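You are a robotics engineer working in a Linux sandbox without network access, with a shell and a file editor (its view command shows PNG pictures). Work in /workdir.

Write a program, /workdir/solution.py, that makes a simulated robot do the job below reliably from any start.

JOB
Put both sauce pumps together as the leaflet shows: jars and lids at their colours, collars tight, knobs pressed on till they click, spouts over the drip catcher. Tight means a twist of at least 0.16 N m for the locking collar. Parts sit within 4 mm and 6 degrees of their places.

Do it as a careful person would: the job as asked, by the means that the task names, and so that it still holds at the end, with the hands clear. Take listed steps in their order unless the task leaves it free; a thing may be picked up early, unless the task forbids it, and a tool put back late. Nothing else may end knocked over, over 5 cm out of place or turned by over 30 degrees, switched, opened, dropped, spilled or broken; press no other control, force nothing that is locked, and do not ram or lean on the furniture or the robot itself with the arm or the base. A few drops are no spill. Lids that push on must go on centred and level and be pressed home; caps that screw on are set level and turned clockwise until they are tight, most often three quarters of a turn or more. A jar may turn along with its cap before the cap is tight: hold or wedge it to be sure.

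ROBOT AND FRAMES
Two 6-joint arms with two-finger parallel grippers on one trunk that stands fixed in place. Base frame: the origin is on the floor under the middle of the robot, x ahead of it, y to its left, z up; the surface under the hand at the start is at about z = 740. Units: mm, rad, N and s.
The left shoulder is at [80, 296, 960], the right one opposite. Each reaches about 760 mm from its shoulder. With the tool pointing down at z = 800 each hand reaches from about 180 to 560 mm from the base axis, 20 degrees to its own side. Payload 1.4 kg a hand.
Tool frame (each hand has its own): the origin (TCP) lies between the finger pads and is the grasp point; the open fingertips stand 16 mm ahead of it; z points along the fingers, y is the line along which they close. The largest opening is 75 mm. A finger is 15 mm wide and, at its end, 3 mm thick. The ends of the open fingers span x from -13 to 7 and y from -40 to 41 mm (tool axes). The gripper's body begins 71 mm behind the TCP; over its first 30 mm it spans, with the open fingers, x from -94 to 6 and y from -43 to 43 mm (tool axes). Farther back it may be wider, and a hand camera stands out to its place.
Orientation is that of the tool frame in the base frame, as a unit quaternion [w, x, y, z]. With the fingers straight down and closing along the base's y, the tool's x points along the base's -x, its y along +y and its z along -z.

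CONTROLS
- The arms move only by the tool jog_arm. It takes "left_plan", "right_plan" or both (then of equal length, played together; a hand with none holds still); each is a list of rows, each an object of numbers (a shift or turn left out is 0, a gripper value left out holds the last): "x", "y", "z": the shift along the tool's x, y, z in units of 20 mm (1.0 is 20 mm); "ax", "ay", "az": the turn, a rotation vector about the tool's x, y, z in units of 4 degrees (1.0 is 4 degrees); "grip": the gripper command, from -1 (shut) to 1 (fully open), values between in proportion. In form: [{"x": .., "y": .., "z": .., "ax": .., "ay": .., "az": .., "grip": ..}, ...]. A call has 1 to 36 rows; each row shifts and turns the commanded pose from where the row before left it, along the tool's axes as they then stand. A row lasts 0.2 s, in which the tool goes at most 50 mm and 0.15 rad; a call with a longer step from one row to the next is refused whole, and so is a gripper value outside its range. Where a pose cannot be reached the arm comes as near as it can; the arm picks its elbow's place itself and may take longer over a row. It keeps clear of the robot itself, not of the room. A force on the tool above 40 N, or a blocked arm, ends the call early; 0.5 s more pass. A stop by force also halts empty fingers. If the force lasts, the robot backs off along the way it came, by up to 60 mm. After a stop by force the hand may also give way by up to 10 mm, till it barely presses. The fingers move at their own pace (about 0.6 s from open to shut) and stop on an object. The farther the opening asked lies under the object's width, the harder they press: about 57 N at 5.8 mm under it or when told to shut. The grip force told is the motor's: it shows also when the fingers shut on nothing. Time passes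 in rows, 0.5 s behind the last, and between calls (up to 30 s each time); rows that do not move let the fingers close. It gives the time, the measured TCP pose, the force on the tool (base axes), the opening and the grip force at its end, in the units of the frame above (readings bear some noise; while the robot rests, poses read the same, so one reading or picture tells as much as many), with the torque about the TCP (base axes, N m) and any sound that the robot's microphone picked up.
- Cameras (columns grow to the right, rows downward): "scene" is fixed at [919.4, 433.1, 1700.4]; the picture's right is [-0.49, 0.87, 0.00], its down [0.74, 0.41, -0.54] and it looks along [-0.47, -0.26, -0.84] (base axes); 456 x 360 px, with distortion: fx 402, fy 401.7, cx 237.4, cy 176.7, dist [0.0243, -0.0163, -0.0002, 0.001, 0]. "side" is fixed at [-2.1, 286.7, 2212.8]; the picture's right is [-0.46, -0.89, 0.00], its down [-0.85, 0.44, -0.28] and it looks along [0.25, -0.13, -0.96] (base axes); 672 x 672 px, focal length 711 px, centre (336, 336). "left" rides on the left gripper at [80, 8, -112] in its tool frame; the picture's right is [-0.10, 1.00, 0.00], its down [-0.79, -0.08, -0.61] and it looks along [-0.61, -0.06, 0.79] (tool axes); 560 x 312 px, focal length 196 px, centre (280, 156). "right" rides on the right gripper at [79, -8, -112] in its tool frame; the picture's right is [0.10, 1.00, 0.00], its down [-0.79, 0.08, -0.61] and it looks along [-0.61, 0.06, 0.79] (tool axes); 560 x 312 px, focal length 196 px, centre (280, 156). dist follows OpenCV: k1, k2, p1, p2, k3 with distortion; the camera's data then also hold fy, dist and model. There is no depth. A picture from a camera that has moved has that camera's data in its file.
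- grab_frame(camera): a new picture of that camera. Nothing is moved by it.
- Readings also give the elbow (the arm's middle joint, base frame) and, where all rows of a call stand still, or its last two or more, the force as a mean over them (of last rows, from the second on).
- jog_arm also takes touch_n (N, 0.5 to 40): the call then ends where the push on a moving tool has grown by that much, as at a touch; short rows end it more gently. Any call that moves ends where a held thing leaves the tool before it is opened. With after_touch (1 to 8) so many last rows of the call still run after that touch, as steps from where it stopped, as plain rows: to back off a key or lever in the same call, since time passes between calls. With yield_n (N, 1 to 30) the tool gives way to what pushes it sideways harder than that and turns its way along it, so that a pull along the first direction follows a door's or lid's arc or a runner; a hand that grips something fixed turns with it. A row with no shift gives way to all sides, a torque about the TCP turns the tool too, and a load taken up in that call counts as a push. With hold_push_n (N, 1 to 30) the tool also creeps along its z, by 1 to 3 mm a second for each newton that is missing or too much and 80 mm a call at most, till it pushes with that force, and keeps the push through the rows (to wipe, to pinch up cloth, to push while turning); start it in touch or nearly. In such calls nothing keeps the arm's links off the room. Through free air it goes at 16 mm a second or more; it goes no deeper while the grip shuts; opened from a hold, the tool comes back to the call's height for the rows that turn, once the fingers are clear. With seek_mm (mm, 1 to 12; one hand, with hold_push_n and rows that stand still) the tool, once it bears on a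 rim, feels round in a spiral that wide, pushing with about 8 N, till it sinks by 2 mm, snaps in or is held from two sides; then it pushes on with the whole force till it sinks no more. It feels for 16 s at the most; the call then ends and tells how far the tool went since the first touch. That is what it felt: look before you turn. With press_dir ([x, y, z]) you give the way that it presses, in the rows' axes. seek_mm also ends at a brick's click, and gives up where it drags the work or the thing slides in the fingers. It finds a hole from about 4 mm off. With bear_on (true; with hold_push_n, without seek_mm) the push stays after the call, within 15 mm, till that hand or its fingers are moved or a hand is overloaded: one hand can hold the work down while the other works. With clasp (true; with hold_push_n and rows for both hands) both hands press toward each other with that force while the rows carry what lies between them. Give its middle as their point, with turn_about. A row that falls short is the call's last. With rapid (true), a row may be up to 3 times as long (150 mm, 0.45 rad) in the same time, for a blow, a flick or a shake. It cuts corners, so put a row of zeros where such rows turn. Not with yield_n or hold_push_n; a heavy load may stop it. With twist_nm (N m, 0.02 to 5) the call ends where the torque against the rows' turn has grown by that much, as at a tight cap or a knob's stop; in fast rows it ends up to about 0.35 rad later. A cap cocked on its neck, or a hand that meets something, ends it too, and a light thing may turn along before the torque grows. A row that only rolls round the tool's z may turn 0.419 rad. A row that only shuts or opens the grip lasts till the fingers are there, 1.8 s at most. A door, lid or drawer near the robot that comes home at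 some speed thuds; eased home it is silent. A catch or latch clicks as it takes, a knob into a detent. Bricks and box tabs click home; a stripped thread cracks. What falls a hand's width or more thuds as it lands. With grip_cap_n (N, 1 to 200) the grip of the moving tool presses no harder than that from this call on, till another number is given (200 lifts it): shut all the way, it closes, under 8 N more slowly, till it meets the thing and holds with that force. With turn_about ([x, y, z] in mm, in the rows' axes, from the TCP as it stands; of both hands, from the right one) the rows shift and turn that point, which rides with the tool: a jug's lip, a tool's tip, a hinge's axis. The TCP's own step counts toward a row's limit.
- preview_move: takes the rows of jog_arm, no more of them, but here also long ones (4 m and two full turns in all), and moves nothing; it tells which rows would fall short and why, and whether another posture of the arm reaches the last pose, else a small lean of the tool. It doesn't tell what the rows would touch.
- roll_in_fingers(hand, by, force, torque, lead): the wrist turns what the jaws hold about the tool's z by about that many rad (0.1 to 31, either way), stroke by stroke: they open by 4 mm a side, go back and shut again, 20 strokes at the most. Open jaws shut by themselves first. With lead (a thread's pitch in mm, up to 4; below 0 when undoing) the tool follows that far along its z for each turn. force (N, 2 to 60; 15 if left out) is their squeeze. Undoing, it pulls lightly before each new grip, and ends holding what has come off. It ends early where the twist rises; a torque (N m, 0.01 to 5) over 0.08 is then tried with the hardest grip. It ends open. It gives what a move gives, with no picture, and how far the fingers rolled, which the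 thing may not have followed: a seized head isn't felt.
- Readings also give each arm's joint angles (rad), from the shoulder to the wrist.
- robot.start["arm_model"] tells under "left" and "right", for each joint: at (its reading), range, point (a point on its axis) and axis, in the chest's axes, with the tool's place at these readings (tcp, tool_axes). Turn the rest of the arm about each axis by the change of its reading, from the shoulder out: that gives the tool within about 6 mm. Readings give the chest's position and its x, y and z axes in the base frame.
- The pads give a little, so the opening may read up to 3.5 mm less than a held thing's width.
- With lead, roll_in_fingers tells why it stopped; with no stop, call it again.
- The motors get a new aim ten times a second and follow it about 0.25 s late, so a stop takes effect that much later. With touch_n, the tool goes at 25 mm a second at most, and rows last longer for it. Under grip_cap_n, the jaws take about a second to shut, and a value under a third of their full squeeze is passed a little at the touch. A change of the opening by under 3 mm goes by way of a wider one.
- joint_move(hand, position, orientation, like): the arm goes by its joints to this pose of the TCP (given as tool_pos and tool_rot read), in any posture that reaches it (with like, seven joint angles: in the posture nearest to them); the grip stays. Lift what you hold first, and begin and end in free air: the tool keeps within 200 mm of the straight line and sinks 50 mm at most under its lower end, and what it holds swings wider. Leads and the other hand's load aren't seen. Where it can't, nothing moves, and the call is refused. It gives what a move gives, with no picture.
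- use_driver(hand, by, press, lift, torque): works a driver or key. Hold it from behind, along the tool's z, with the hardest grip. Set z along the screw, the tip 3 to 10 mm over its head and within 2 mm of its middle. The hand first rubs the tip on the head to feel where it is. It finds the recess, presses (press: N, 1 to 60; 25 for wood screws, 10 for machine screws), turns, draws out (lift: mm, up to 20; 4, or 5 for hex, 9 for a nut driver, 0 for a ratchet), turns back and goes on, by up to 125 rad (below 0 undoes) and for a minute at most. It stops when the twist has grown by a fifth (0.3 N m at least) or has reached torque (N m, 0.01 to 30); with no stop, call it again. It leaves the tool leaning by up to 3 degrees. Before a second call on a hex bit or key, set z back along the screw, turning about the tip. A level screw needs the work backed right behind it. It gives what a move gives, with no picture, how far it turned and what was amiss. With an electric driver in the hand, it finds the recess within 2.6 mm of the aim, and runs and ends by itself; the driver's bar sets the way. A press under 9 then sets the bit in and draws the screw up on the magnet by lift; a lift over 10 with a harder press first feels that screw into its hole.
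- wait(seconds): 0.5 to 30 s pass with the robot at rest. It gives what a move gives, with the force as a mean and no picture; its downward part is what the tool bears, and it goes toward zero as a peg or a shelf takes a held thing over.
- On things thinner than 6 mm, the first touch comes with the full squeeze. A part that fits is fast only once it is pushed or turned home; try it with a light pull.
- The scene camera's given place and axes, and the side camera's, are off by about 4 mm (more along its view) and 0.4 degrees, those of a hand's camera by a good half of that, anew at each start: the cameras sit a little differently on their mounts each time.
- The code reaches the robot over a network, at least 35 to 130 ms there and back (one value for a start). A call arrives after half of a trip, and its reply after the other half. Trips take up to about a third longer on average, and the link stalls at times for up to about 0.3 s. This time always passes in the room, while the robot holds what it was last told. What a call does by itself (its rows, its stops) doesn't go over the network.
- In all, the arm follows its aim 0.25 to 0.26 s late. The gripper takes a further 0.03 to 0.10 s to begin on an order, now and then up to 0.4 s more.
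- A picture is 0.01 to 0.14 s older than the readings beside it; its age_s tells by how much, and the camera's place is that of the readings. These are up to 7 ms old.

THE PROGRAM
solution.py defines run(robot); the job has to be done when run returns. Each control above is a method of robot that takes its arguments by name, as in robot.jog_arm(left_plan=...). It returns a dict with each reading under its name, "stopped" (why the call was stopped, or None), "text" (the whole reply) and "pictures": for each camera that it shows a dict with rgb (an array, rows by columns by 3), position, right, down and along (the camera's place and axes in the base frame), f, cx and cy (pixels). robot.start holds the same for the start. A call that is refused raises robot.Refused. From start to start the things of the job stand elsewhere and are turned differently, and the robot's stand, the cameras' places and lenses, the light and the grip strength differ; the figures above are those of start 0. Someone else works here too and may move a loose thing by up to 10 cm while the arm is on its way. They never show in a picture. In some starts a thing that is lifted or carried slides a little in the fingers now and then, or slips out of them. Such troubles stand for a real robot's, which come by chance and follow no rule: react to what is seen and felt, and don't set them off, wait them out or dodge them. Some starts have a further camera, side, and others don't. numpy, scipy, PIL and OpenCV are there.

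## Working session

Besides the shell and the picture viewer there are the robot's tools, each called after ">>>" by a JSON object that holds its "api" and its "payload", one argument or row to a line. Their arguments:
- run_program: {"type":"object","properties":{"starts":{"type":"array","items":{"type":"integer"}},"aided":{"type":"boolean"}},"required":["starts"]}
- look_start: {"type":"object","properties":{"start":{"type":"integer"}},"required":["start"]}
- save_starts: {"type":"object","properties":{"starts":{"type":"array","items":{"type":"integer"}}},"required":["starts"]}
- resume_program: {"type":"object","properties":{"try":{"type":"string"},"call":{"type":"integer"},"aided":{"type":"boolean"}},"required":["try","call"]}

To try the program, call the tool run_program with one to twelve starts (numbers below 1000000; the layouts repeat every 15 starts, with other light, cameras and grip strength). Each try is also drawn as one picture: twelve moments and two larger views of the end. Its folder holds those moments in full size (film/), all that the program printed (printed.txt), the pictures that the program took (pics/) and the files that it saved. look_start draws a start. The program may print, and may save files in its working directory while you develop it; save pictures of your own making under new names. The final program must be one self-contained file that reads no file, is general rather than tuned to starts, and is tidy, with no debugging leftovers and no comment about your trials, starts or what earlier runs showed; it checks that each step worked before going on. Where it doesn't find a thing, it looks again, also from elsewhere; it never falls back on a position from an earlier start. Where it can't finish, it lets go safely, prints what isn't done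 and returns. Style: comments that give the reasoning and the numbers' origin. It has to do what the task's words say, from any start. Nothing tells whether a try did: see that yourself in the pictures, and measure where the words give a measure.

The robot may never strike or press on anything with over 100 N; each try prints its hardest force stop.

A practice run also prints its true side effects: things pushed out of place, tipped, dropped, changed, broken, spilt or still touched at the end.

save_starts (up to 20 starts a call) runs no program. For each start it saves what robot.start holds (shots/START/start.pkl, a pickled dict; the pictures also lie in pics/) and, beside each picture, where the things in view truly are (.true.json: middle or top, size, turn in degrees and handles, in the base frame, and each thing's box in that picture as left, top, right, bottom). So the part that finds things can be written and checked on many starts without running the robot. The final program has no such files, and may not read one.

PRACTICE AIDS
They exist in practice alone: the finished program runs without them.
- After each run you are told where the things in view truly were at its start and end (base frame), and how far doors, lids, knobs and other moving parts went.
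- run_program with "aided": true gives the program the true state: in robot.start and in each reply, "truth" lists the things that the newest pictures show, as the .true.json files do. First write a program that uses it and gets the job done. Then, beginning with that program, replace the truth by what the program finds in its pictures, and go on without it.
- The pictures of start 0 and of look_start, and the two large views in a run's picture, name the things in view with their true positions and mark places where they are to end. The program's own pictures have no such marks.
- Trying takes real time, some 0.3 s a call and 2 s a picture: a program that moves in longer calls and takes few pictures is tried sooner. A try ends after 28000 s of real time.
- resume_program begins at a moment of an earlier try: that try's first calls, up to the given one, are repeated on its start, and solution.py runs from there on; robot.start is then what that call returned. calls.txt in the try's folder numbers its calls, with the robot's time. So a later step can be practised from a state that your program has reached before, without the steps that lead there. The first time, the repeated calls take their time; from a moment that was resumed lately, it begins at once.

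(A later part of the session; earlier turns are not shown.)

```bash
cd /workdir; ls; ls src tools; wc -l src/*.py; cat src/ORDER
```

```text
build.py
dev.json
exp
pics
runs
shots
solution.py
src
start0
tools
view
src:
ORDER
arm.py
dev.py
explore_lib.py
filter.py
find.py
grips.py
hand.py
job.py
kin.py
parts.py
plan.py
seats.py
shape.py
skills.py
view.py
world.py
x1.py
x2.py
x3.py

tools:
b0.py
balls.py
balls2.py
bun0.py
bun1.py
bun2.py
bun3.py
bun4.py
cand.py
det0.py
det1.py
detall.sh
dims.py
err.py
fing0.py
fing1.py
fing2.py
kin0.py
l.sh
lag.py
lg.sh
lib.py
looks.py
ortho.py
plan0.py
plan1.py
plan2.py
refine.py
reg0.py
replay.py
room0.py
rt0.py
scores.py
sheet.py
showdet.py
sp1.py
state.py
stiff.py
sub.py
t_fit.py
t_kin.py
tr.sh
two.sh
views.py
zoom.py
zoomdet.py
   219 src/arm.py
    98 src/dev.py
    42 src/explore_lib.py
    81 src/filter.py
   272 src/find.py
    83 src/grips.py
    86 src/hand.py
    84 src/job.py
   195 src/kin.py
    94 src/parts.py
   344 src/plan.py
    59 src/seats.py
   140 src/shape.py
   374 src/skills.py
   314 src/view.py
   202 src/world.py
    42 src/x1.py
    69 src/x2.py
    59 src/x3.py
  2857 total
kin filter shape view hand arm parts grips world find plan seats skills job
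```

```bash
cd /workdir; cat src/plan.py
```

```text
# ---------------------------------------------------------------- planning

BACK = 55.0  # mm by which the hand stands back along its fingers before a grip and after letting go
PLATE = np.array([prism(-140, 0, 300, 900, 0, 845)])  # the robot's own foot plate, with the room that it keeps from it
HANDS_APART = 24.0  # mm that the robot keeps between its hands
TOUCH = 2.7  # mm of their room that the fingertips may give up to the ground: they may just touch it
LOOSE = 8.0  # mm by which the fingers open to let go
RELAY_COST = 1.5  # setting a part down on the way is rated like a tilt of 55 degrees


def placed(T, points):
    """Points with their room in a fourth column, carried by the pose T."""
    return np.column_stack([apply(T, points[:, :3]), points[:, 3]])


def link_points(hand, T):
    """Points along the forearm and the wrist, with their room."""
    joints = forward(hand, inverse(hand, T))[1]
    p = np.vstack([spread(joints[2], joints[3], 40), spread(joints[3], joints[4], 25)])
    return np.column_stack([p, np.full(len(p), 55.0)])


def apart(a, b):
    """The least room between two sets of points, beyond their own."""
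    squares = (a[:, :3] ** 2).sum(1)[:, None] + (b[:, :3] ** 2).sum(1) - 2 * a[:, :3] @ b[:, :3].T
    return (np.sqrt(np.maximum(squares, 0)) - a[:, 3:] - b[:, 3]).min()


def tilt_of(poses):
    """Degrees between the fingers and straight down."""
    return np.degrees(np.arccos(np.clip(-poses[..., 2, 2], -1, 1)))


class Place:
    """Poses in which a part may be taken or left, each with a cost, and how far the part goes straight up from them."""

    def __init__(self, poses, rise, costs=0.0, upright=False):
        self.poses, self.rise, self.upright = np.array(poses), rise, upright
        self.costs = np.zeros(len(poses)) + costs


class Leg:
    """One hand's share of a part's way: it takes the part with one of its kind's grips, and leaves it at the goal or
    there passes it to the hand of the onward leg. The turns are those that leave the part as it is."""

    def __init__(self, hand, thing, grips, number):
        self.hand, self.thing, self.number = hand, thing, number
        self.grip, self.width, self.opening = grips.tools[number], grips.widths[number], grips.openings[number]
        self.first_turn = self.last_turn = LEVEL
        self.rise, self.goal, self.final, self.onward, self.cost = 0.0, None, False, None, 0.0


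class Stances:
    """The cost of every way for one hand to hold a part at a place, by pose, grip and turn of the part. Reach and
    ground are rated for all at once; the room among the things is checked only for those that come into question."""

    def __init__(self, planner, hand, thing, place, taking, chosen=None):
        self.planner, self.hand, self.thing, self.place, self.taking = planner, hand, thing, place, taking
        grips, arm = planner.grips[thing.name], planner.world.arms[hand]
        self.grips = grips
        self.cost = np.full((len(place.poses), len(grips.tools), len(grips.turns)), np.inf, np.float32)
        chosen = np.arange(len(grips.tools)) if chosen is None else chosen
        relative = grips.turns @ grips.tools[chosen, None]
        for k, pose in enumerate(place.poses):
            tools = pose @ relative
            tilt = tilt_of(tools)
            lowest = (tools[..., 2, :3] @ HAND_CORNERS[:, :3].T - HAND_CORNERS[:, 3]).min(-1) + tools[..., 2, 3]
            ok = (tilt < (4 if place.upright else 70)) & (lowest > TABLE - TOUCH)
            ok[ok] = lowest[ok] > planner.world.ground(tools[ok][:, :2, 3]) - TOUCH
            if ok.any():
                ends = np.array([tools[ok]] * 3)
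                ends[1, :, 2, 3] += place.rise
                ends[2, :, :3, 3] -= BACK * ends[2, :, :3, 2]
                cost = np.full(ok.shape, np.inf)
                cost[ok] = arm.awkwardness(ends).max(0) + (tilt[ok] / 45) ** 2 + place.costs[k] + arm.dislike(ends[0])
                self.cost[k, chosen] = cost
        self.best = self.cost.min(2)
        self.checked = {}  # with the opening that has room

    def turn(self, k, grip):
        return self.grips.turns[self.cost[k, grip].argmin()]

    def crowding(self, clouds):
        """A cost for too little room."""
        free, ground = self.planner.room(np.vstack(clouds), [self.thing])
        return np.inf if min(free, ground + TOUCH) < 0 else (max(8 - free, 0) / 8) ** 2 + 0.2 * max(-ground, 0)

    def confirm(self, k, grip):
        """Whether the best turn for this pose and grip has been checked already; if not, that is done now."""
        index = k, grip, self.cost[k, grip].argmin()
        if index in self.checked:
            return True
        self.checked[index] = None
        T, width = self.place.poses[k] @ self.turn(k, grip) @ self.grips.tools[grip], self.grips.widths[grip]
        shut = hand_points(max(width - 2, 0))
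        carrying = [placed(shifted(T, UP * up), shut) for up in np.linspace(0, self.place.rise, 2 + int(self.place.rise / 30))]
        cost = self.crowding(carrying + [link_points(self.hand, T)])
        if np.isfinite(cost):
            # A part is taken with the fingers well open, or else as narrow as they are for letting go.
            choices = [(self.grips.openings[grip], 0.0), (width + LOOSE + 1, 0.7)] if self.taking else [(width + LOOSE, 0.0)]
            options = [(max(cost, self.crowding([placed(T @ lifted(-back), hand_points(opening)) for back in (0, 20, BACK)])) + extra,
                        opening) for opening, extra in choices]
            cost, self.checked[index] = min(options)
        self.cost[index] += cost
        self.best[k, grip] = self.cost[k, grip].min()
        return False

    def best_grips(self, most, among):
        """The cheapest grips that have room; the others are dropped."""
        found = []
        for _ in range(12 * most):
            cost = np.where(among, self.best + self.grips.costs, np.inf)
            cost[:, found] = np.inf
            k, grip = np.unravel_index(cost.argmin(), cost.shape)
            if len(found) == most or np.isinf(cost[k, grip]):
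                break
            if self.confirm(k, grip):
                found.append(grip)
        self.cost[:, np.setdiff1d(np.arange(len(self.grips.costs)), found)] = np.inf
        self.best = self.cost.min(2)
        return np.array(found, int)

    def begin(self, grip):
        leg = Leg(self.hand, self.thing, self.grips, grip)
        leg.first_turn, leg.rise, leg.opening = self.turn(0, grip), self.place.rise, self.checked[0, grip, self.cost[0, grip].argmin()]
        return leg

    def end(self, leg, k, cost, final):
        leg.goal, leg.last_turn, leg.cost, leg.final = self.place.poses[k], self.turn(k, leg.number), cost, final
        return leg


class Handover:
    """The cost, for each grip of one hand, of passing the part to the other hand in mid-air, which then puts it in
    place. It stands in for the first hand's Stances at the goal."""

    MEETINGS = np.array([frame((x, 0, 1010), rot_z(a) @ rot_x(b) @ rot_z(c)) for x in (310, 380)
                         for a in range(0, 360, 20) for b in range(0, 181, 15) for c in range(0, 360, 20)])

    def __init__(self, hand, taker):
        self.hand, self.taker, self.grips, self.ways = hand, taker, taker.grips, {}
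        self.takes = taker.best_grips(5, True)
        self.costs = [RELAY_COST + taker.best[0, g] + self.grips.costs[g] + self.effort(taker.hand, g) for g in self.takes]
        self.best = np.full((1, len(self.grips.tools)), np.min(self.costs, initial=np.inf) + 2.0)

    def effort(self, hand, grip):
        """For each meeting pose, what it costs the hand to be there, and to come or go along its fingers."""
        arm, tools = self.taker.planner.world.arms[hand], self.MEETINGS @ self.grips.tools[grip]
        return np.maximum(arm.awkwardness(tools), arm.awkwardness(tools @ lifted(-BACK))) + (tilt_of(tools) / 70) ** 2 + arm.dislike(tools)

    def swept(self, grip, opening):
        return np.vstack([placed(self.grips.tools[grip] @ lifted(-back), hand_points(opening)[::2]) for back in (0, BACK)])

    def confirm(self, k, grip):
        if grip in self.ways:
            return True
        grips, taker = self.grips, self.taker
        self.ways[grip], self.best[0, grip] = None, np.inf
        giving, effort = self.swept(grip, grips.widths[grip] + LOOSE), None
        for take, costs in zip(self.takes, self.costs):
            taking = self.swept(take, grips.openings[take])
            room = apart(giving, taking) - HANDS_APART
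            if room < 0:
                continue
            effort = self.effort(self.hand, grip) if effort is None else effort
            total = costs + effort + (max(10 - room, 0) / 8) ** 2
            for m in np.argsort(total)[:6]:
                if total[m] < self.best[0, grip]:
                    M = self.MEETINGS[m]
                    one, other = [np.vstack([placed(M, points), link_points(hand, M @ grips.tools[g])])
                                  for points, hand, g in ((giving, self.hand, grip), (taking, taker.hand, take))]
                    if apart(one, other) > HANDS_APART and taker.planner.room(np.vstack([one, other]), [taker.thing])[0] > 25:
                        self.ways[grip], self.best[0, grip] = (M, take), total[m]
        return False

    def best_grips(self, most, among):
        return np.flatnonzero(among)

    def end(self, leg, k, cost, final):
        leg.goal, take = self.ways[leg.number]
        leg.cost, leg.onward = cost, self.taker.end(Leg(self.taker.hand, leg.thing, self.grips, take), 0, cost, final)
        return leg


class Planner:
    """Chooses hands, grips and ways."""

    def __init__(self, world):
        self.world, self.grips = world, all_grips()
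        self.kept_free = []  # poses of the stand on its way, where nothing may be set down

    def room(self, points, but=()):
        """The least room that the points have, beyond their own, from the things and from the ground."""
        p, own = points[:, :3], points[:, 3]
        low, high = (p - own[:, None]).min(0), (p + own[:, None]).max(0)
        free = min(30.0, (prism_distance(PLATE, p) - own).min() + 4) if low[0] < 200 else 30.0
        for mat in self.world.named('small mat'):
            free = min(free, (prism_distance(SURROUNDINGS, apply(inv(mat.T), p)) - own).min())
        for thing in self.world.things:
            shape, middle = thing.shape, apply(thing.T, thing.shape.middle)
            if thing in but or thing.holder or np.maximum(low - middle, middle - high).max() > shape.radius + free:
                continue
            q = apply(inv(thing.T), p)
            near = np.maximum(shape.low - q, q - shape.high).max(1) - own < free
            if near.any():
                distance = prism_distance(shape.solid[1:], q[near]) if thing.kind.tint == 'green' else shape.distance(q[near])
                free = min(free, (distance - own[near]).min())
        return free, (p[:, 2] - own - self.world.ground(p[:, :2])).min()

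    @staticmethod
    def raised(arm, T, height):
        """The tool pose taken up to that height, and drawn in or put out as far as the arm then needs; None if neither helps."""
        if height <= T[2, 3]:
            return T
        T = shifted(T, UP * (height - T[2, 3]))
        inward = unit((arm_base(arm.hand) - T[:3, 3]) * [1, 1, 0])
        poses = np.array([shifted(T, inward * back) for back in sorted(range(-150, 300, 10), key=abs)])
        return next(iter(poses[arm.joint_room(poses) > 0.025]), None)

    def route(self, arm, goal, opening):
        """True tool poses, one to a row, along the lowest way to the goal that keeps 20 mm of room. Close to its
        ends it need have no more room than they have."""
        points, other = hand_points(max(opening, arm.width))[::2], self.world.other(arm)
        if arm.held:
            cloud = arm.held.kind.cloud[::3]
            points = np.vstack([points, placed(arm.held.T, np.column_stack([cloud, np.ones(len(cloud))]))])
        standing = np.vstack([placed(other.pose(), hand_points(other.width)[::2]), link_points(other.hand, other.pose())])

        def room(T):
            moving = np.vstack([placed(T, points), link_points(arm.hand, T)])
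            return min(*self.room(moving), 30 if other.parked else apart(moving, standing) - HANDS_APART)

        start, options = arm.pose(), []
        ends = [(T, room(T)) for T in (start, goal)]
        heights = [0] + list(min(start[2, 3], goal[2, 3]) + np.arange(25, 330, 30))
        for height in heights:
            stops = [start] + [self.raised(arm, T, height) for T in (start, goal)] + [goal]
            if any(T is None for T in stops):
                continue
            path = [T for A, B in zip(stops, stops[1:]) for T in swing(arm.hand, A, B)]
            worst = 0.0
            for T in (between(A, B, part) for A, B in zip([start] + path, path) for part in (0.5, 1)):
                needed = min([20] + [there - 2 + 0.15 * length(gap(end, T)) for end, there in ends])
                worst = min(worst, room(T) - needed)
                if worst < -20:
                    break
            if worst == 0:
                return path
            options.append((worst, len(options), path))
        if not options or max(options)[0] < -12:
            raise Trouble(f'the {arm.hand} arm finds no way')
        return max(options)[2]

    def spots(self, thing, rests):
        """Free level places between and on the mats, where the part can be set down in one of the rests."""
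        world, kind = self.world, thing.kind
        small, large = [mat.T for mat in world.mats()]
        cells = np.mgrid[180:620:30.0, small[1, 3] - 120:large[1, 3] + 121:30.0].reshape(2, -1).T
        cells = cells[np.abs(cells[:, 0] - (small[0, 3] + large[0, 3]) / 2) < 150]
        cells = np.vstack([cells, apply(thing.pose(), thing.shape.middle)[:2]])
        poses, costs = [], []
        for rest, period in rests:
            rest = shifted(rest, -apply(rest, thing.shape.middle) * [1, 1, 0])
            # Its footprint, as a few points that have room enough to cover it.
            foot = apply(rest, kind.cloud)
            half = np.abs(foot[:, :2]).max(0)
            along = np.eye(3)[half.argmax()] * (half.max() - 0.7 * half.min())
            for xy in cells:
                z = world.ground(xy[None])[0]
                for yaw in range(0, 360 if period else 1, 30):
                    middles = [(*xy, z + 12)] + np.linspace(-1, 1, 3)[:, None] * (rot_z(yaw) @ along)
                    rim = (middles[:, None, :2] + (half.min() + 8) * np.array([(1, 1), (1, -1), (-1, 1), (-1, -1)])).reshape(-1, 2)
                    if np.ptp(world.ground(rim)) or not world.on_table(rim, 21).all() or any(
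                            STAND.distance(apply(inv(T), middles * [1, 1, 0] + [0, 0, TABLE + 3])).min() < half.min() + 45 for T in self.kept_free):
                        continue
                    free = self.room(np.column_stack([middles, np.full(3, half.min() + 6)]), [thing])[0]
                    if free > 8:
                        poses.append(frame((*xy, z), rot_z(yaw)) @ rest)
                        costs.append((30 - free) / 50 + foot[:, 2].min() / 7)
                    elif free < -half.max():
                        break
        return Place(poses, 20.0, costs)

    def leg(self, thing, start, goal):
        """The first leg of the cheapest way to bring the part from start to goal: at once, by way of a free spot or,
        where it has to be turned over, from hand to hand. None if there is none."""
        first, last = [[Stances(self, hand, thing, place, place is start) for hand in SIDE] for place in (start, goal)]
        best = self.cheapest(first, last, True)
        if (best.cost > RELAY_COST + 0.5 if best else thing.name != 'spout'):
            best = self.relay(thing, first, last, best.cost if best else np.inf) or best
        if not best and thing.shape.radius > 40:
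            last = [Handover(hand, taker) for hand, taker in zip(SIDE, last[::-1])]
            best = self.cheapest(first, last, True) or self.relay(thing, first, last, np.inf)
        # Failing that, a part that has fallen over is turned as near to upright as one grip allows.
        rests = sorted(thing.kind.set_down + thing.kind.falls, key=lambda rest: -rest[0][2, 2])
        for rest, period in rests:
            if rest[2, 2] > start.poses[0][2, 2] + 0.5:
                best = best or self.aside(thing, start, [(lifted(up) @ rest, period) for up in (0, 7)])
        return best

    def aside(self, thing, start, rests):
        """A leg that brings the part to any free spot."""
        spots, first = self.spots(thing, rests), [Stances(self, hand, thing, start, True) for hand in SIDE]
        return self.cheapest(first, [Stances(self, a.hand, thing, spots, False, a.best_grips(60, True)) for a in first], False)

    def put_back(self, leg):
        """Gives the leg of a part in the hand a free spot for its goal, upright if its grip allows."""
        thing, kind = leg.thing, leg.thing.kind
        for rests in (kind.set_down, kind.topples + kind.falls):
            last = Stances(self, leg.hand, thing, self.spots(thing, rests), False, [leg.number])
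            for _ in range(300 if np.isfinite(last.best).any() else 0):
                k = last.best[:, leg.number].argmin()
                if np.isfinite(last.best[k, leg.number]) and last.confirm(k, leg.number):
                    return last.end(leg, k, 0, False)
        return None

    def relay(self, thing, first, last, limit):
        spots, grips = self.spots(thing, thing.kind.set_down), self.grips[thing.name]
        middle = [Stances(self, a.hand, thing, spots, True, np.union1d(a.best_grips(40, grips.grounded), b.best_grips(40, grips.grounded)))
                  for a, b in zip(first, last)]
        for _ in range(1500 if len(spots.poses) else 0):
            # By hand, spot and grip: getting there, and getting on from there.
            there, on = [np.array([m.best + (end.best[0] + grips.costs) for m, end in zip(middle, ends)]) for ends in (first, last)]
            total = there.min((0, 2)) + on.min((0, 2)) + RELAY_COST
            k = total.argmin()
            if total[k] >= limit:
                break
            (a, grip), (b, next_grip) = [np.unravel_index(c[:, k].argmin(), c[:, k].shape) for c in (there, on)]
            if last[b].confirm(0, next_grip) and all([first[a].confirm(0, grip), middle[a].confirm(k, grip), middle[b].confirm(k, next_grip)]):
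                return middle[a].end(first[a].begin(grip), k, total[k], False)
        return None

    @staticmethod
    def cheapest(first, last, final):
        for _ in range(800):
            total = np.array([a.best + b.best + a.grips.costs for a, b in zip(first, last)])
            if not np.isfinite(total).any():
                break
            h, k, grip = np.unravel_index(total.argmin(), total.shape)
            if first[h].confirm(0, grip) and last[h].confirm(k, grip):
                return last[h].end(first[h].begin(grip), k, total[h, k, grip], final)
        return None
```

```bash
cd /workdir; cat src/skills.py
```

```text
# ---------------------------------------------------------------- what a hand does

def tool_at(hand, bearing, radius, height, tilt, roll=0):
    """A tool pose by its bearing (outward) and distance from the arm's axis, its tilt away from it, and its roll."""
    R = rot_z(bearing * SIDE[hand])
    return frame(arm_base(hand) * [1, 1, 0] + R @ [radius, 0, height], R @ rot_y(-tilt) @ rot_z(roll * SIDE[hand]) @ DOWN)


PARKED = (20, 270, 980, 0, 0)
# Views that between them show all of the table that the arms reach, from above anything that stands on it.
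SURVEY = {'left': [(50, 330, 950, 20, -90), (20, 365, 950, 0, -60), (-5, 355, 950, 0, -55), (-25, 390, 950, 5, -90), (-30, 300, 960, -10, 0),
                   (0, 360, 950, 0, 60), (20, 420, 950, 5, 85), (20, 435, 960, 15, 45), PARKED],
          'right': [(-35, 470, 950, 10, -85), (-20, 390, 950, 5, -90), (-15, 370, 950, 0, -65), (-20, 420, 950, 10, 0), (-40, 300, 950, -12, 0),
                    (5, 350, 950, 0, 65), (10, 330, 950, 0, 90), (-20, 400, 950, 5, 90), PARKED]}


class Worker:
    """Picks parts up, carries them and puts them in place, looking before each step and checking after it."""

    def __init__(self, robot):
        self.world = World(robot)
        self.planner = Planner(self.world)
        self.surveys, self.legs = 0, {}
        self.trying = None  # the arm and tool pose that get the blame if something fails now

    def move(self, arm, T, opening=None):
        if not arm.sure:
            arm.resync()
        arm.parked = False
        path = self.planner.route(arm, T, opening or 0)
        if path:
            arm.follow(path, opening, still=1)

    def park(self, arm):
        if not arm.parked:
            self.move(arm, tool_at(arm.hand, *PARKED))
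            arm.parked = True

    def travel(self, arm, T, opening=None):
        """The other arm is parked first, unless it is holding a part out."""
        other = self.world.other(arm)
        if not other.held:
            self.park(other)
        self.move(arm, T, opening)

    def survey(self):
        """Looks over the table and finds what is not accounted for. The views differ from one survey to the next, and
        an arm that has just missed something adds its close view of the spot."""
        world, random = self.world, np.random.default_rng(self.surveys)
        world.forget_pictures()
        for arm in world.arms.values():
            if self.surveys and not arm.parked:
                world.look(arm)
        for hand, arm in world.arms.items():
            for view in SURVEY[hand]:
                view = view + min(self.surveys, 1) * random.uniform(-1, 1, 5) * [8, 20, 0, 6, 20]
                poses = (tool_at(hand, *(view + k * np.array([-1.5, -4, 12, 0, 0]))) for k in range(8))
                T = next((T for T in poses if self.planner.room(placed(T, hand_points(0)))[0] > 25 and arm.awkwardness(T) < np.inf), None)
                if T is not None:
                    self.travel(arm, T, 0)
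                    world.look(arm)
        self.surveys += 1
        Finder(world).find_all()
        world.forget_pictures()

    def see(self, arm, *things):
        """Takes a picture and fits the things in it, along with the nearest mat, which tells how the hand leans."""
        world = self.world
        picture = world.look(arm)
        mat = min(world.mats(), key=lambda m: np.linalg.norm(m.T[:3, 3] - arm.pose()[:3, 3]))
        fits = world.study(picture, {mat: 0, **dict.fromkeys(things)})
        world.forget_pictures()
        return fits

    def locate(self, arm, thing):
        """Makes sure that a loose thing still lies where it is thought to."""
        if not self.see(arm, thing)[thing].good:
            raise Lost(thing)

    def reach_for(self, leg, doubt):
        """Brings the open fingers round the part, whose pose is first put in doubt by that covariance."""
        world, thing = self.world, leg.thing
        arm, planned, hold_ = world.arms[leg.hand], thing.T, leg.first_turn @ leg.grip
        arm.sure = False  # small errors of the reckoned command add up, so each job starts from a known one
        self.trying = arm, planned @ hold_
        self.travel(arm, thing.T @ hold_ @ lifted(-BACK), leg.opening)
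        world.loosen(thing, doubt)
        self.locate(arm, thing)
        change = gap(planned @ hold_, thing.T @ hold_)
        note('change', change)
        if not world.other(arm).held and (np.linalg.norm(change[:3]) > 7 or np.linalg.norm(change[3:]) > 0.12):
            raise Trouble(f'the {thing.name} lies otherwise than planned for')
        try:
            arm.go(thing.T @ hold_ @ lifted(-35), thing.T @ hold_, pace=12)
            note('at', arm.miss(thing.T @ hold_))
            fit = self.see(arm, thing)[thing]
            if fit.count > 25 and fit.score < 0.7 * thing.kind.least_score:
                raise Lost(thing)
            note('seen', arm.miss(thing.T @ hold_))
            arm.settle(thing.T @ hold_, np.array([1.5, 1.5, 1.2]))
            note('settled', arm.miss(thing.T @ hold_))
            if np.linalg.norm(arm.miss(thing.T @ hold_)) > 5:
                raise Trouble(f'the {arm.hand} hand does not get at the {thing.name}')
        except Trouble:
            self.back_off(arm)
            raise
        return arm

    def grasp(self, leg, doubt):
        world, thing = self.world, leg.thing
        arm = self.reach_for(leg, doubt)
        arm.set_grip(0)
        note('width', arm.width, leg.width, arm.reply[arm.hand + '_grip_force'])
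        if not max(leg.width - 5, 0.8) < arm.width < leg.width + 3:
            arm.set_grip(leg.opening)
            self.back_off(arm)
            raise Lost(thing)
        # The pads have drawn the part to their middle.
        held = inv(arm.pose()) @ thing.T @ leg.first_turn
        world.put(thing, shifted(held, -Y_AXIS * (held @ leg.grip)[1, 3]), variances(0, 0), arm)
        arm.gripped = arm.width
        self.allow_slide(thing, 1.2, 2.0)
        return arm

    def pick(self, leg):
        thing = leg.thing
        arm = self.grasp(leg, self.world.resting(thing.kind, thing.T, 2.5, 2.5))
        arm.go(shifted(arm.pose(), UP * leg.rise), pace=10)
        self.check_held(arm)
        note('in hand', gap(leg.grip, inv(thing.T)))
        return arm

    def pass_over(self, giver, leg):
        """Holds the part out for the other hand, which looks for it and takes it like any other."""
        world, thing = self.world, leg.thing
        self.trying = giver, leg.goal @ leg.grip
        self.travel(giver, leg.goal @ inv(thing.T))
        self.allow_slide(thing, 0.5, 1.0)
        self.check_held(giver)
        held = thing.T
        world.offer(thing)
        try:
            taker = self.grasp(leg.onward, variances(2.5, 1.5))
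        except Trouble as trouble:
            world.put(thing, held, variances(1, 2), giver)
            raise Trouble(f'the {thing.name} was not passed over: {trouble}')
        giver.held = None
        self.let_go(giver)
        self.allow_slide(thing, 1.5, 3.0)
        self.park(giver)
        self.check_held(taker)
        note('in hand', gap(leg.onward.grip, inv(thing.T)))
        return taker

    def allow_slide(self, thing, mm, deg):
        """A held part may have slid along the pads and turned between them."""
        A = adjoint(inv(thing.T))
        self.world.loosen(thing, A @ variances([mm, 0.3 * mm, mm], [0.5 * deg, deg, 0.5 * deg]) @ A.T)

    def check_held(self, arm, *things):
        """Finds how the held part sits in the fingers. Of a ball too little shows, but the jaws' width tells."""
        thing = arm.held
        if arm.empty():
            raise Trouble(f'the {thing.name} slipped out')
        fits = self.see(arm, thing, *things)
        if not fits[thing].good and fits[thing].count > 25:
            self.allow_slide(thing, 5, 12)
            if not self.see(arm, thing)[thing].good:
                raise Trouble(f'the {thing.name} has shifted in the fingers')

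    def back_off(self, arm):
        arm.go(arm.pose() @ lifted(-BACK), pace=14, touching=not arm.sure)

    def let_go(self, arm):
        arm.set_grip(min(arm.width + 3 + LOOSE, 75))
        self.back_off(arm)

    def set_down(self, arm, leg, checked=True):
        world, thing, goal = self.world, leg.thing, leg.goal @ leg.last_turn
        self.trying = arm, goal @ leg.grip
        self.travel(arm, shifted(goal, UP * 20) @ inv(thing.T))
        if checked:
            self.allow_slide(thing, 0.5, 1.0)
            self.check_held(arm)
        tool = goal @ inv(thing.T)
        arm.go(shifted(tool, UP * 6), pace=8)
        arm.go(shifted(tool, -UP * 1.5), pace=3, still=2, touching=True)
        note('down', arm.miss(tool))
        rest = shifted(leg.goal, (arm.pose() @ thing.T - goal)[:3, 3] * [1, 1, 0])
        world.put(thing, rest, world.resting(thing.kind, rest, 2, 2))
        thing.rise = LIFT
        self.let_go(arm)
        self.locate(arm, thing)

    def around(self, part):
        """The stand, and what shows of the part's pump; all of these may have been shifted within their play."""
        world, top = self.world, part
        while top.parent and top.parent.parent:
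            top = top.parent
        stand = top.parent or top
        shown = [t for t in world.family(top) if t.name not in ('ball', 'spring')] if top.parent else []
        world.loosen(stand, variances([0.7, 0.7, 0.05], [0.02, 0.02, 0.3]))
        for thing in shown:
            world.loosen(thing, variances([0.7, 0.7, 0.2], 0.3))
        return [stand] + shown

    def enter(self, arm, leg, seat):
        """Leads the held part down into its seat. Where it stays up on a rim, the hand circles till it drops in."""
        thing, bias = leg.thing, np.zeros(3)

        def tool(height):
            return shifted(seat.parent.T @ seat.local @ leg.last_turn, UP * height + bias) @ inv(thing.T)

        def foot():
            return apply(thing.T @ inv(leg.last_turn), UP * thing.shape.low[2])

        def miss(height=0):
            return arm.miss(tool(height), foot())

        def look():
            self.allow_slide(thing, 0.4, 0.7)
            self.check_held(arm, *self.around(seat.parent))

        def sink(height, pace):
            arm.go(tool(height), pace=pace, touching=True)
            note('sank', height, miss(height), arm.force)
            for wide in (4, 6, 9, 0):
                if miss(max(height, -1))[2] < 5:
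                    return True
                if wide:
                    arm.circle(wide, -0.8 * miss(height) * [1, 1, 0])
                    note('circled', miss(height), arm.force)
            return False

        self.trying = arm, leg.goal @ leg.last_turn @ leg.grip
        self.travel(arm, tool(seat.entry + 15))
        look()
        # A picture tells least along the line of sight, so further tries are made a little nearer and farther.
        for farther in (0, 2, -2, 4, -4):
            bias = farther * unit((arm.pose() @ arm.mount.T)[:3, 2] * [1, 1, 0])
            arm.go(tool(seat.entry + 5), pace=5)
            look()
            arm.settle(tool(seat.entry + 4), np.array([0.9, 0.9, 4]) * max(1, seat.play / 1.2), foot(), 3)
            note('over', miss(seat.entry))
            arm.heard.clear()
            heights = sorted({max(seat.entry - depth, -4) for depth in (9, 18, 999)}, reverse=True)
            if all(sink(height, pace) for height, pace in zip(heights, (3, 5, 7))):
                if thing.name == 'spout':
                    arm.press(thing.T[:3, 3], 9)
                if thing.name != 'knob' or arm.press(thing.T[:3, 3], 30, {'snap', 'click'}):
                    return
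            arm.go(tool(seat.entry + 15), pace=8)
        raise Trouble(f'the {thing.name} would not go in')

    def insert(self, arm, leg, seat):
        """Puts the held part in its seat, lets go and looks how it sits."""
        world, thing = self.world, leg.thing
        self.enter(arm, leg, seat)
        world.tie(thing, seat.parent, lifted(-seat.drop) @ seat.local, variances([seat.play, seat.play, 3.0], 1.5))
        thing.rise = seat.entry + 15
        self.let_go(arm)
        fit = self.see(arm, *self.around(seat.parent), thing)[thing]
        off = gap(seat.parent.T @ seat.local, thing.T)
        note('SITS', fit.score, fit.count, off, arm.heard)

    def stroke(self, arm, body):
        """The tool poses of the longest clockwise stroke that the wrist and the other pump's rod allow."""
        own = self.world.family(body.parent)
        hub = apply(body.T, (0, BARREL_Y, 114))
        ahead = math.degrees(math.atan2(*(hub - arm_base(arm.hand))[1::-1]))
        runs = [[]]
        for yaw in np.arange(ahead + 120, ahead - 121, -6):
            T = frame(hub, rot_z(yaw) @ DOWN)
            if arm.joint_room(T) > 0.06 and self.planner.room(placed(shifted(T, -UP * 4), hand_points(54)), own)[0] > 3:
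                runs[-1].append(T)
            else:
                runs.append([])
        return max(runs, key=len)

    def screw(self, collar):
        """Turns a collar clockwise, stroke by stroke, till it is tight. It runs freely at under 0.1 N m, so a twist of
        0.4 N m leaves more than the 0.16 asked for beyond the wrist's friction."""
        world, body, turned = self.world, collar.parent, 0
        arm = max(world.arms.values(), key=lambda a: len(self.stroke(a, body)))
        stroke = self.stroke(arm, body)
        if len(stroke) < 4:
            raise Trouble('there is no room to turn the collar')
        self.travel(arm, shifted(stroke[0], UP * 62), 54)
        self.see(arm, *self.around(body))
        try:
            arm.go(self.stroke(arm, body)[0], pace=12)
            for _ in range(1500 // (6 * len(stroke)) + 2):
                self.see(arm, *self.around(body))
                stroke = self.stroke(arm, body)
                note('regrip', arm.miss(stroke[0]), len(stroke), 'collar', (inv(body.T) @ collar.T)[:3, 3])
                arm.settle(stroke[0], np.array([2, 2, 2]))
                arm.set_grip(0, 35)
                start = arm.pose()
                stopped = arm.follow([shifted(T, (start - stroke[0])[:3, 3] * [0.5, 0.5, 1] - UP) for T in stroke[1:]],
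                                     still=1, touching=True, twist_nm=0.2)
                turned += math.degrees(gap(start, arm.pose())[5]) % 360
                note('turned', round(turned), arm.twist(), arm.width, arm.force)
                world.loosen(collar, variances([0, 0, 1.0], 0))
                for _ in range(12 if stopped else 0):
                    arm.run(arm.rows_to([arm.aim @ frame(R=rot_z(1.4))] * 2))
                    note('tighten', arm.twist(), arm.q[5], arm.reply[arm.hand + '_grip_force'])
                    if arm.twist() > 0.4:
                        collar.tight = True
                        break
                arm.set_grip(54)
                if collar.tight:
                    break
                here = min(range(len(stroke)), key=lambda k: length(gap(stroke[k], arm.pose())))
                arm.follow(stroke[here::-1], still=1)
        finally:
            self.let_go(arm)
        self.see(arm, *self.around(body))
        note('COLLAR', turned, (inv(body.T) @ collar.T)[:3, 3])
        if not collar.tight:
            raise Trouble('the collar does not get tight')

    def bring(self, thing, seat):
        """Takes the part one leg nearer to its seat, or with no seat out of the stand's way."""
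        start = Place([thing.T], thing.rise)
        leg = self.planner.leg(thing, start, seat.place()) if seat else self.planner.aside(thing, start, thing.kind.set_down + thing.kind.falls)
        if leg is None:
            raise Lost(thing, f'no way was found to move the {thing.name}')
        note('LEG', thing.name, thing.T[:3, 3], leg.hand, leg.final, bool(leg.onward), round(leg.cost, 1), leg.width)
        self.legs = {leg.hand: leg}
        arm = self.pick(leg)
        if leg.onward:
            arm, leg = self.pass_over(arm, leg), leg.onward
            self.legs[leg.hand] = leg
        if leg.final:
            self.insert(arm, leg, seat)
        else:
            self.set_down(arm, leg)

    def free_hands(self):
        """After a mishap: what is still held is set down on a free spot, and what has slipped out is given up for lost."""
        for arm in self.world.arms.values():
            thing = arm.held
            if thing and arm.empty():
                self.world.put(thing, thing.pose(), variances(0, 0))
                raise Lost(thing, f'the {thing.name} was dropped')
            if thing:
                leg = self.planner.put_back(self.legs[arm.hand])
                if leg is None:
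                    raise Trouble(f'there is no room to set the {thing.name} down')
                self.set_down(arm, leg, False)

    def draw_stand(self, goal):
        """The stand is too heavy to carry, so the hand takes a little of its weight and slides it."""
        world, stand = self.world, self.world.named('stand')[0]
        leg = self.planner.leg(stand, Place([stand.T], 0.0), Place([goal], 0.0))
        if leg is None or not leg.final:
            return
        arm = self.reach_for(leg, world.resting(stand.kind, stand.T, 2.5, 2.5))
        arm.set_grip(0)
        held, way = inv(arm.pose()) @ stand.T, goal[:3, 3] - stand.T[:3, 3]
        tool = shifted(arm.pose(), way)
        try:
            arm.go(shifted(arm.pose(), UP * 8), shifted(tool, UP * 8 + 8 * unit(way)), pace=10)
            note('drawn', arm.miss(tool), arm.force)
            arm.go(shifted(arm.pose(), -UP * 1))
        finally:
            T = arm.pose() @ held
            T = frame((*T[:2, 3], TABLE), rot_z(math.degrees(math.atan2(T[1, 0], T[0, 0]))))
            world.put(stand, T, world.resting(stand.kind, T, 3, 2))
            self.let_go(arm)
        self.locate(arm, stand)
        note('stand', gap(goal, stand.T))
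```

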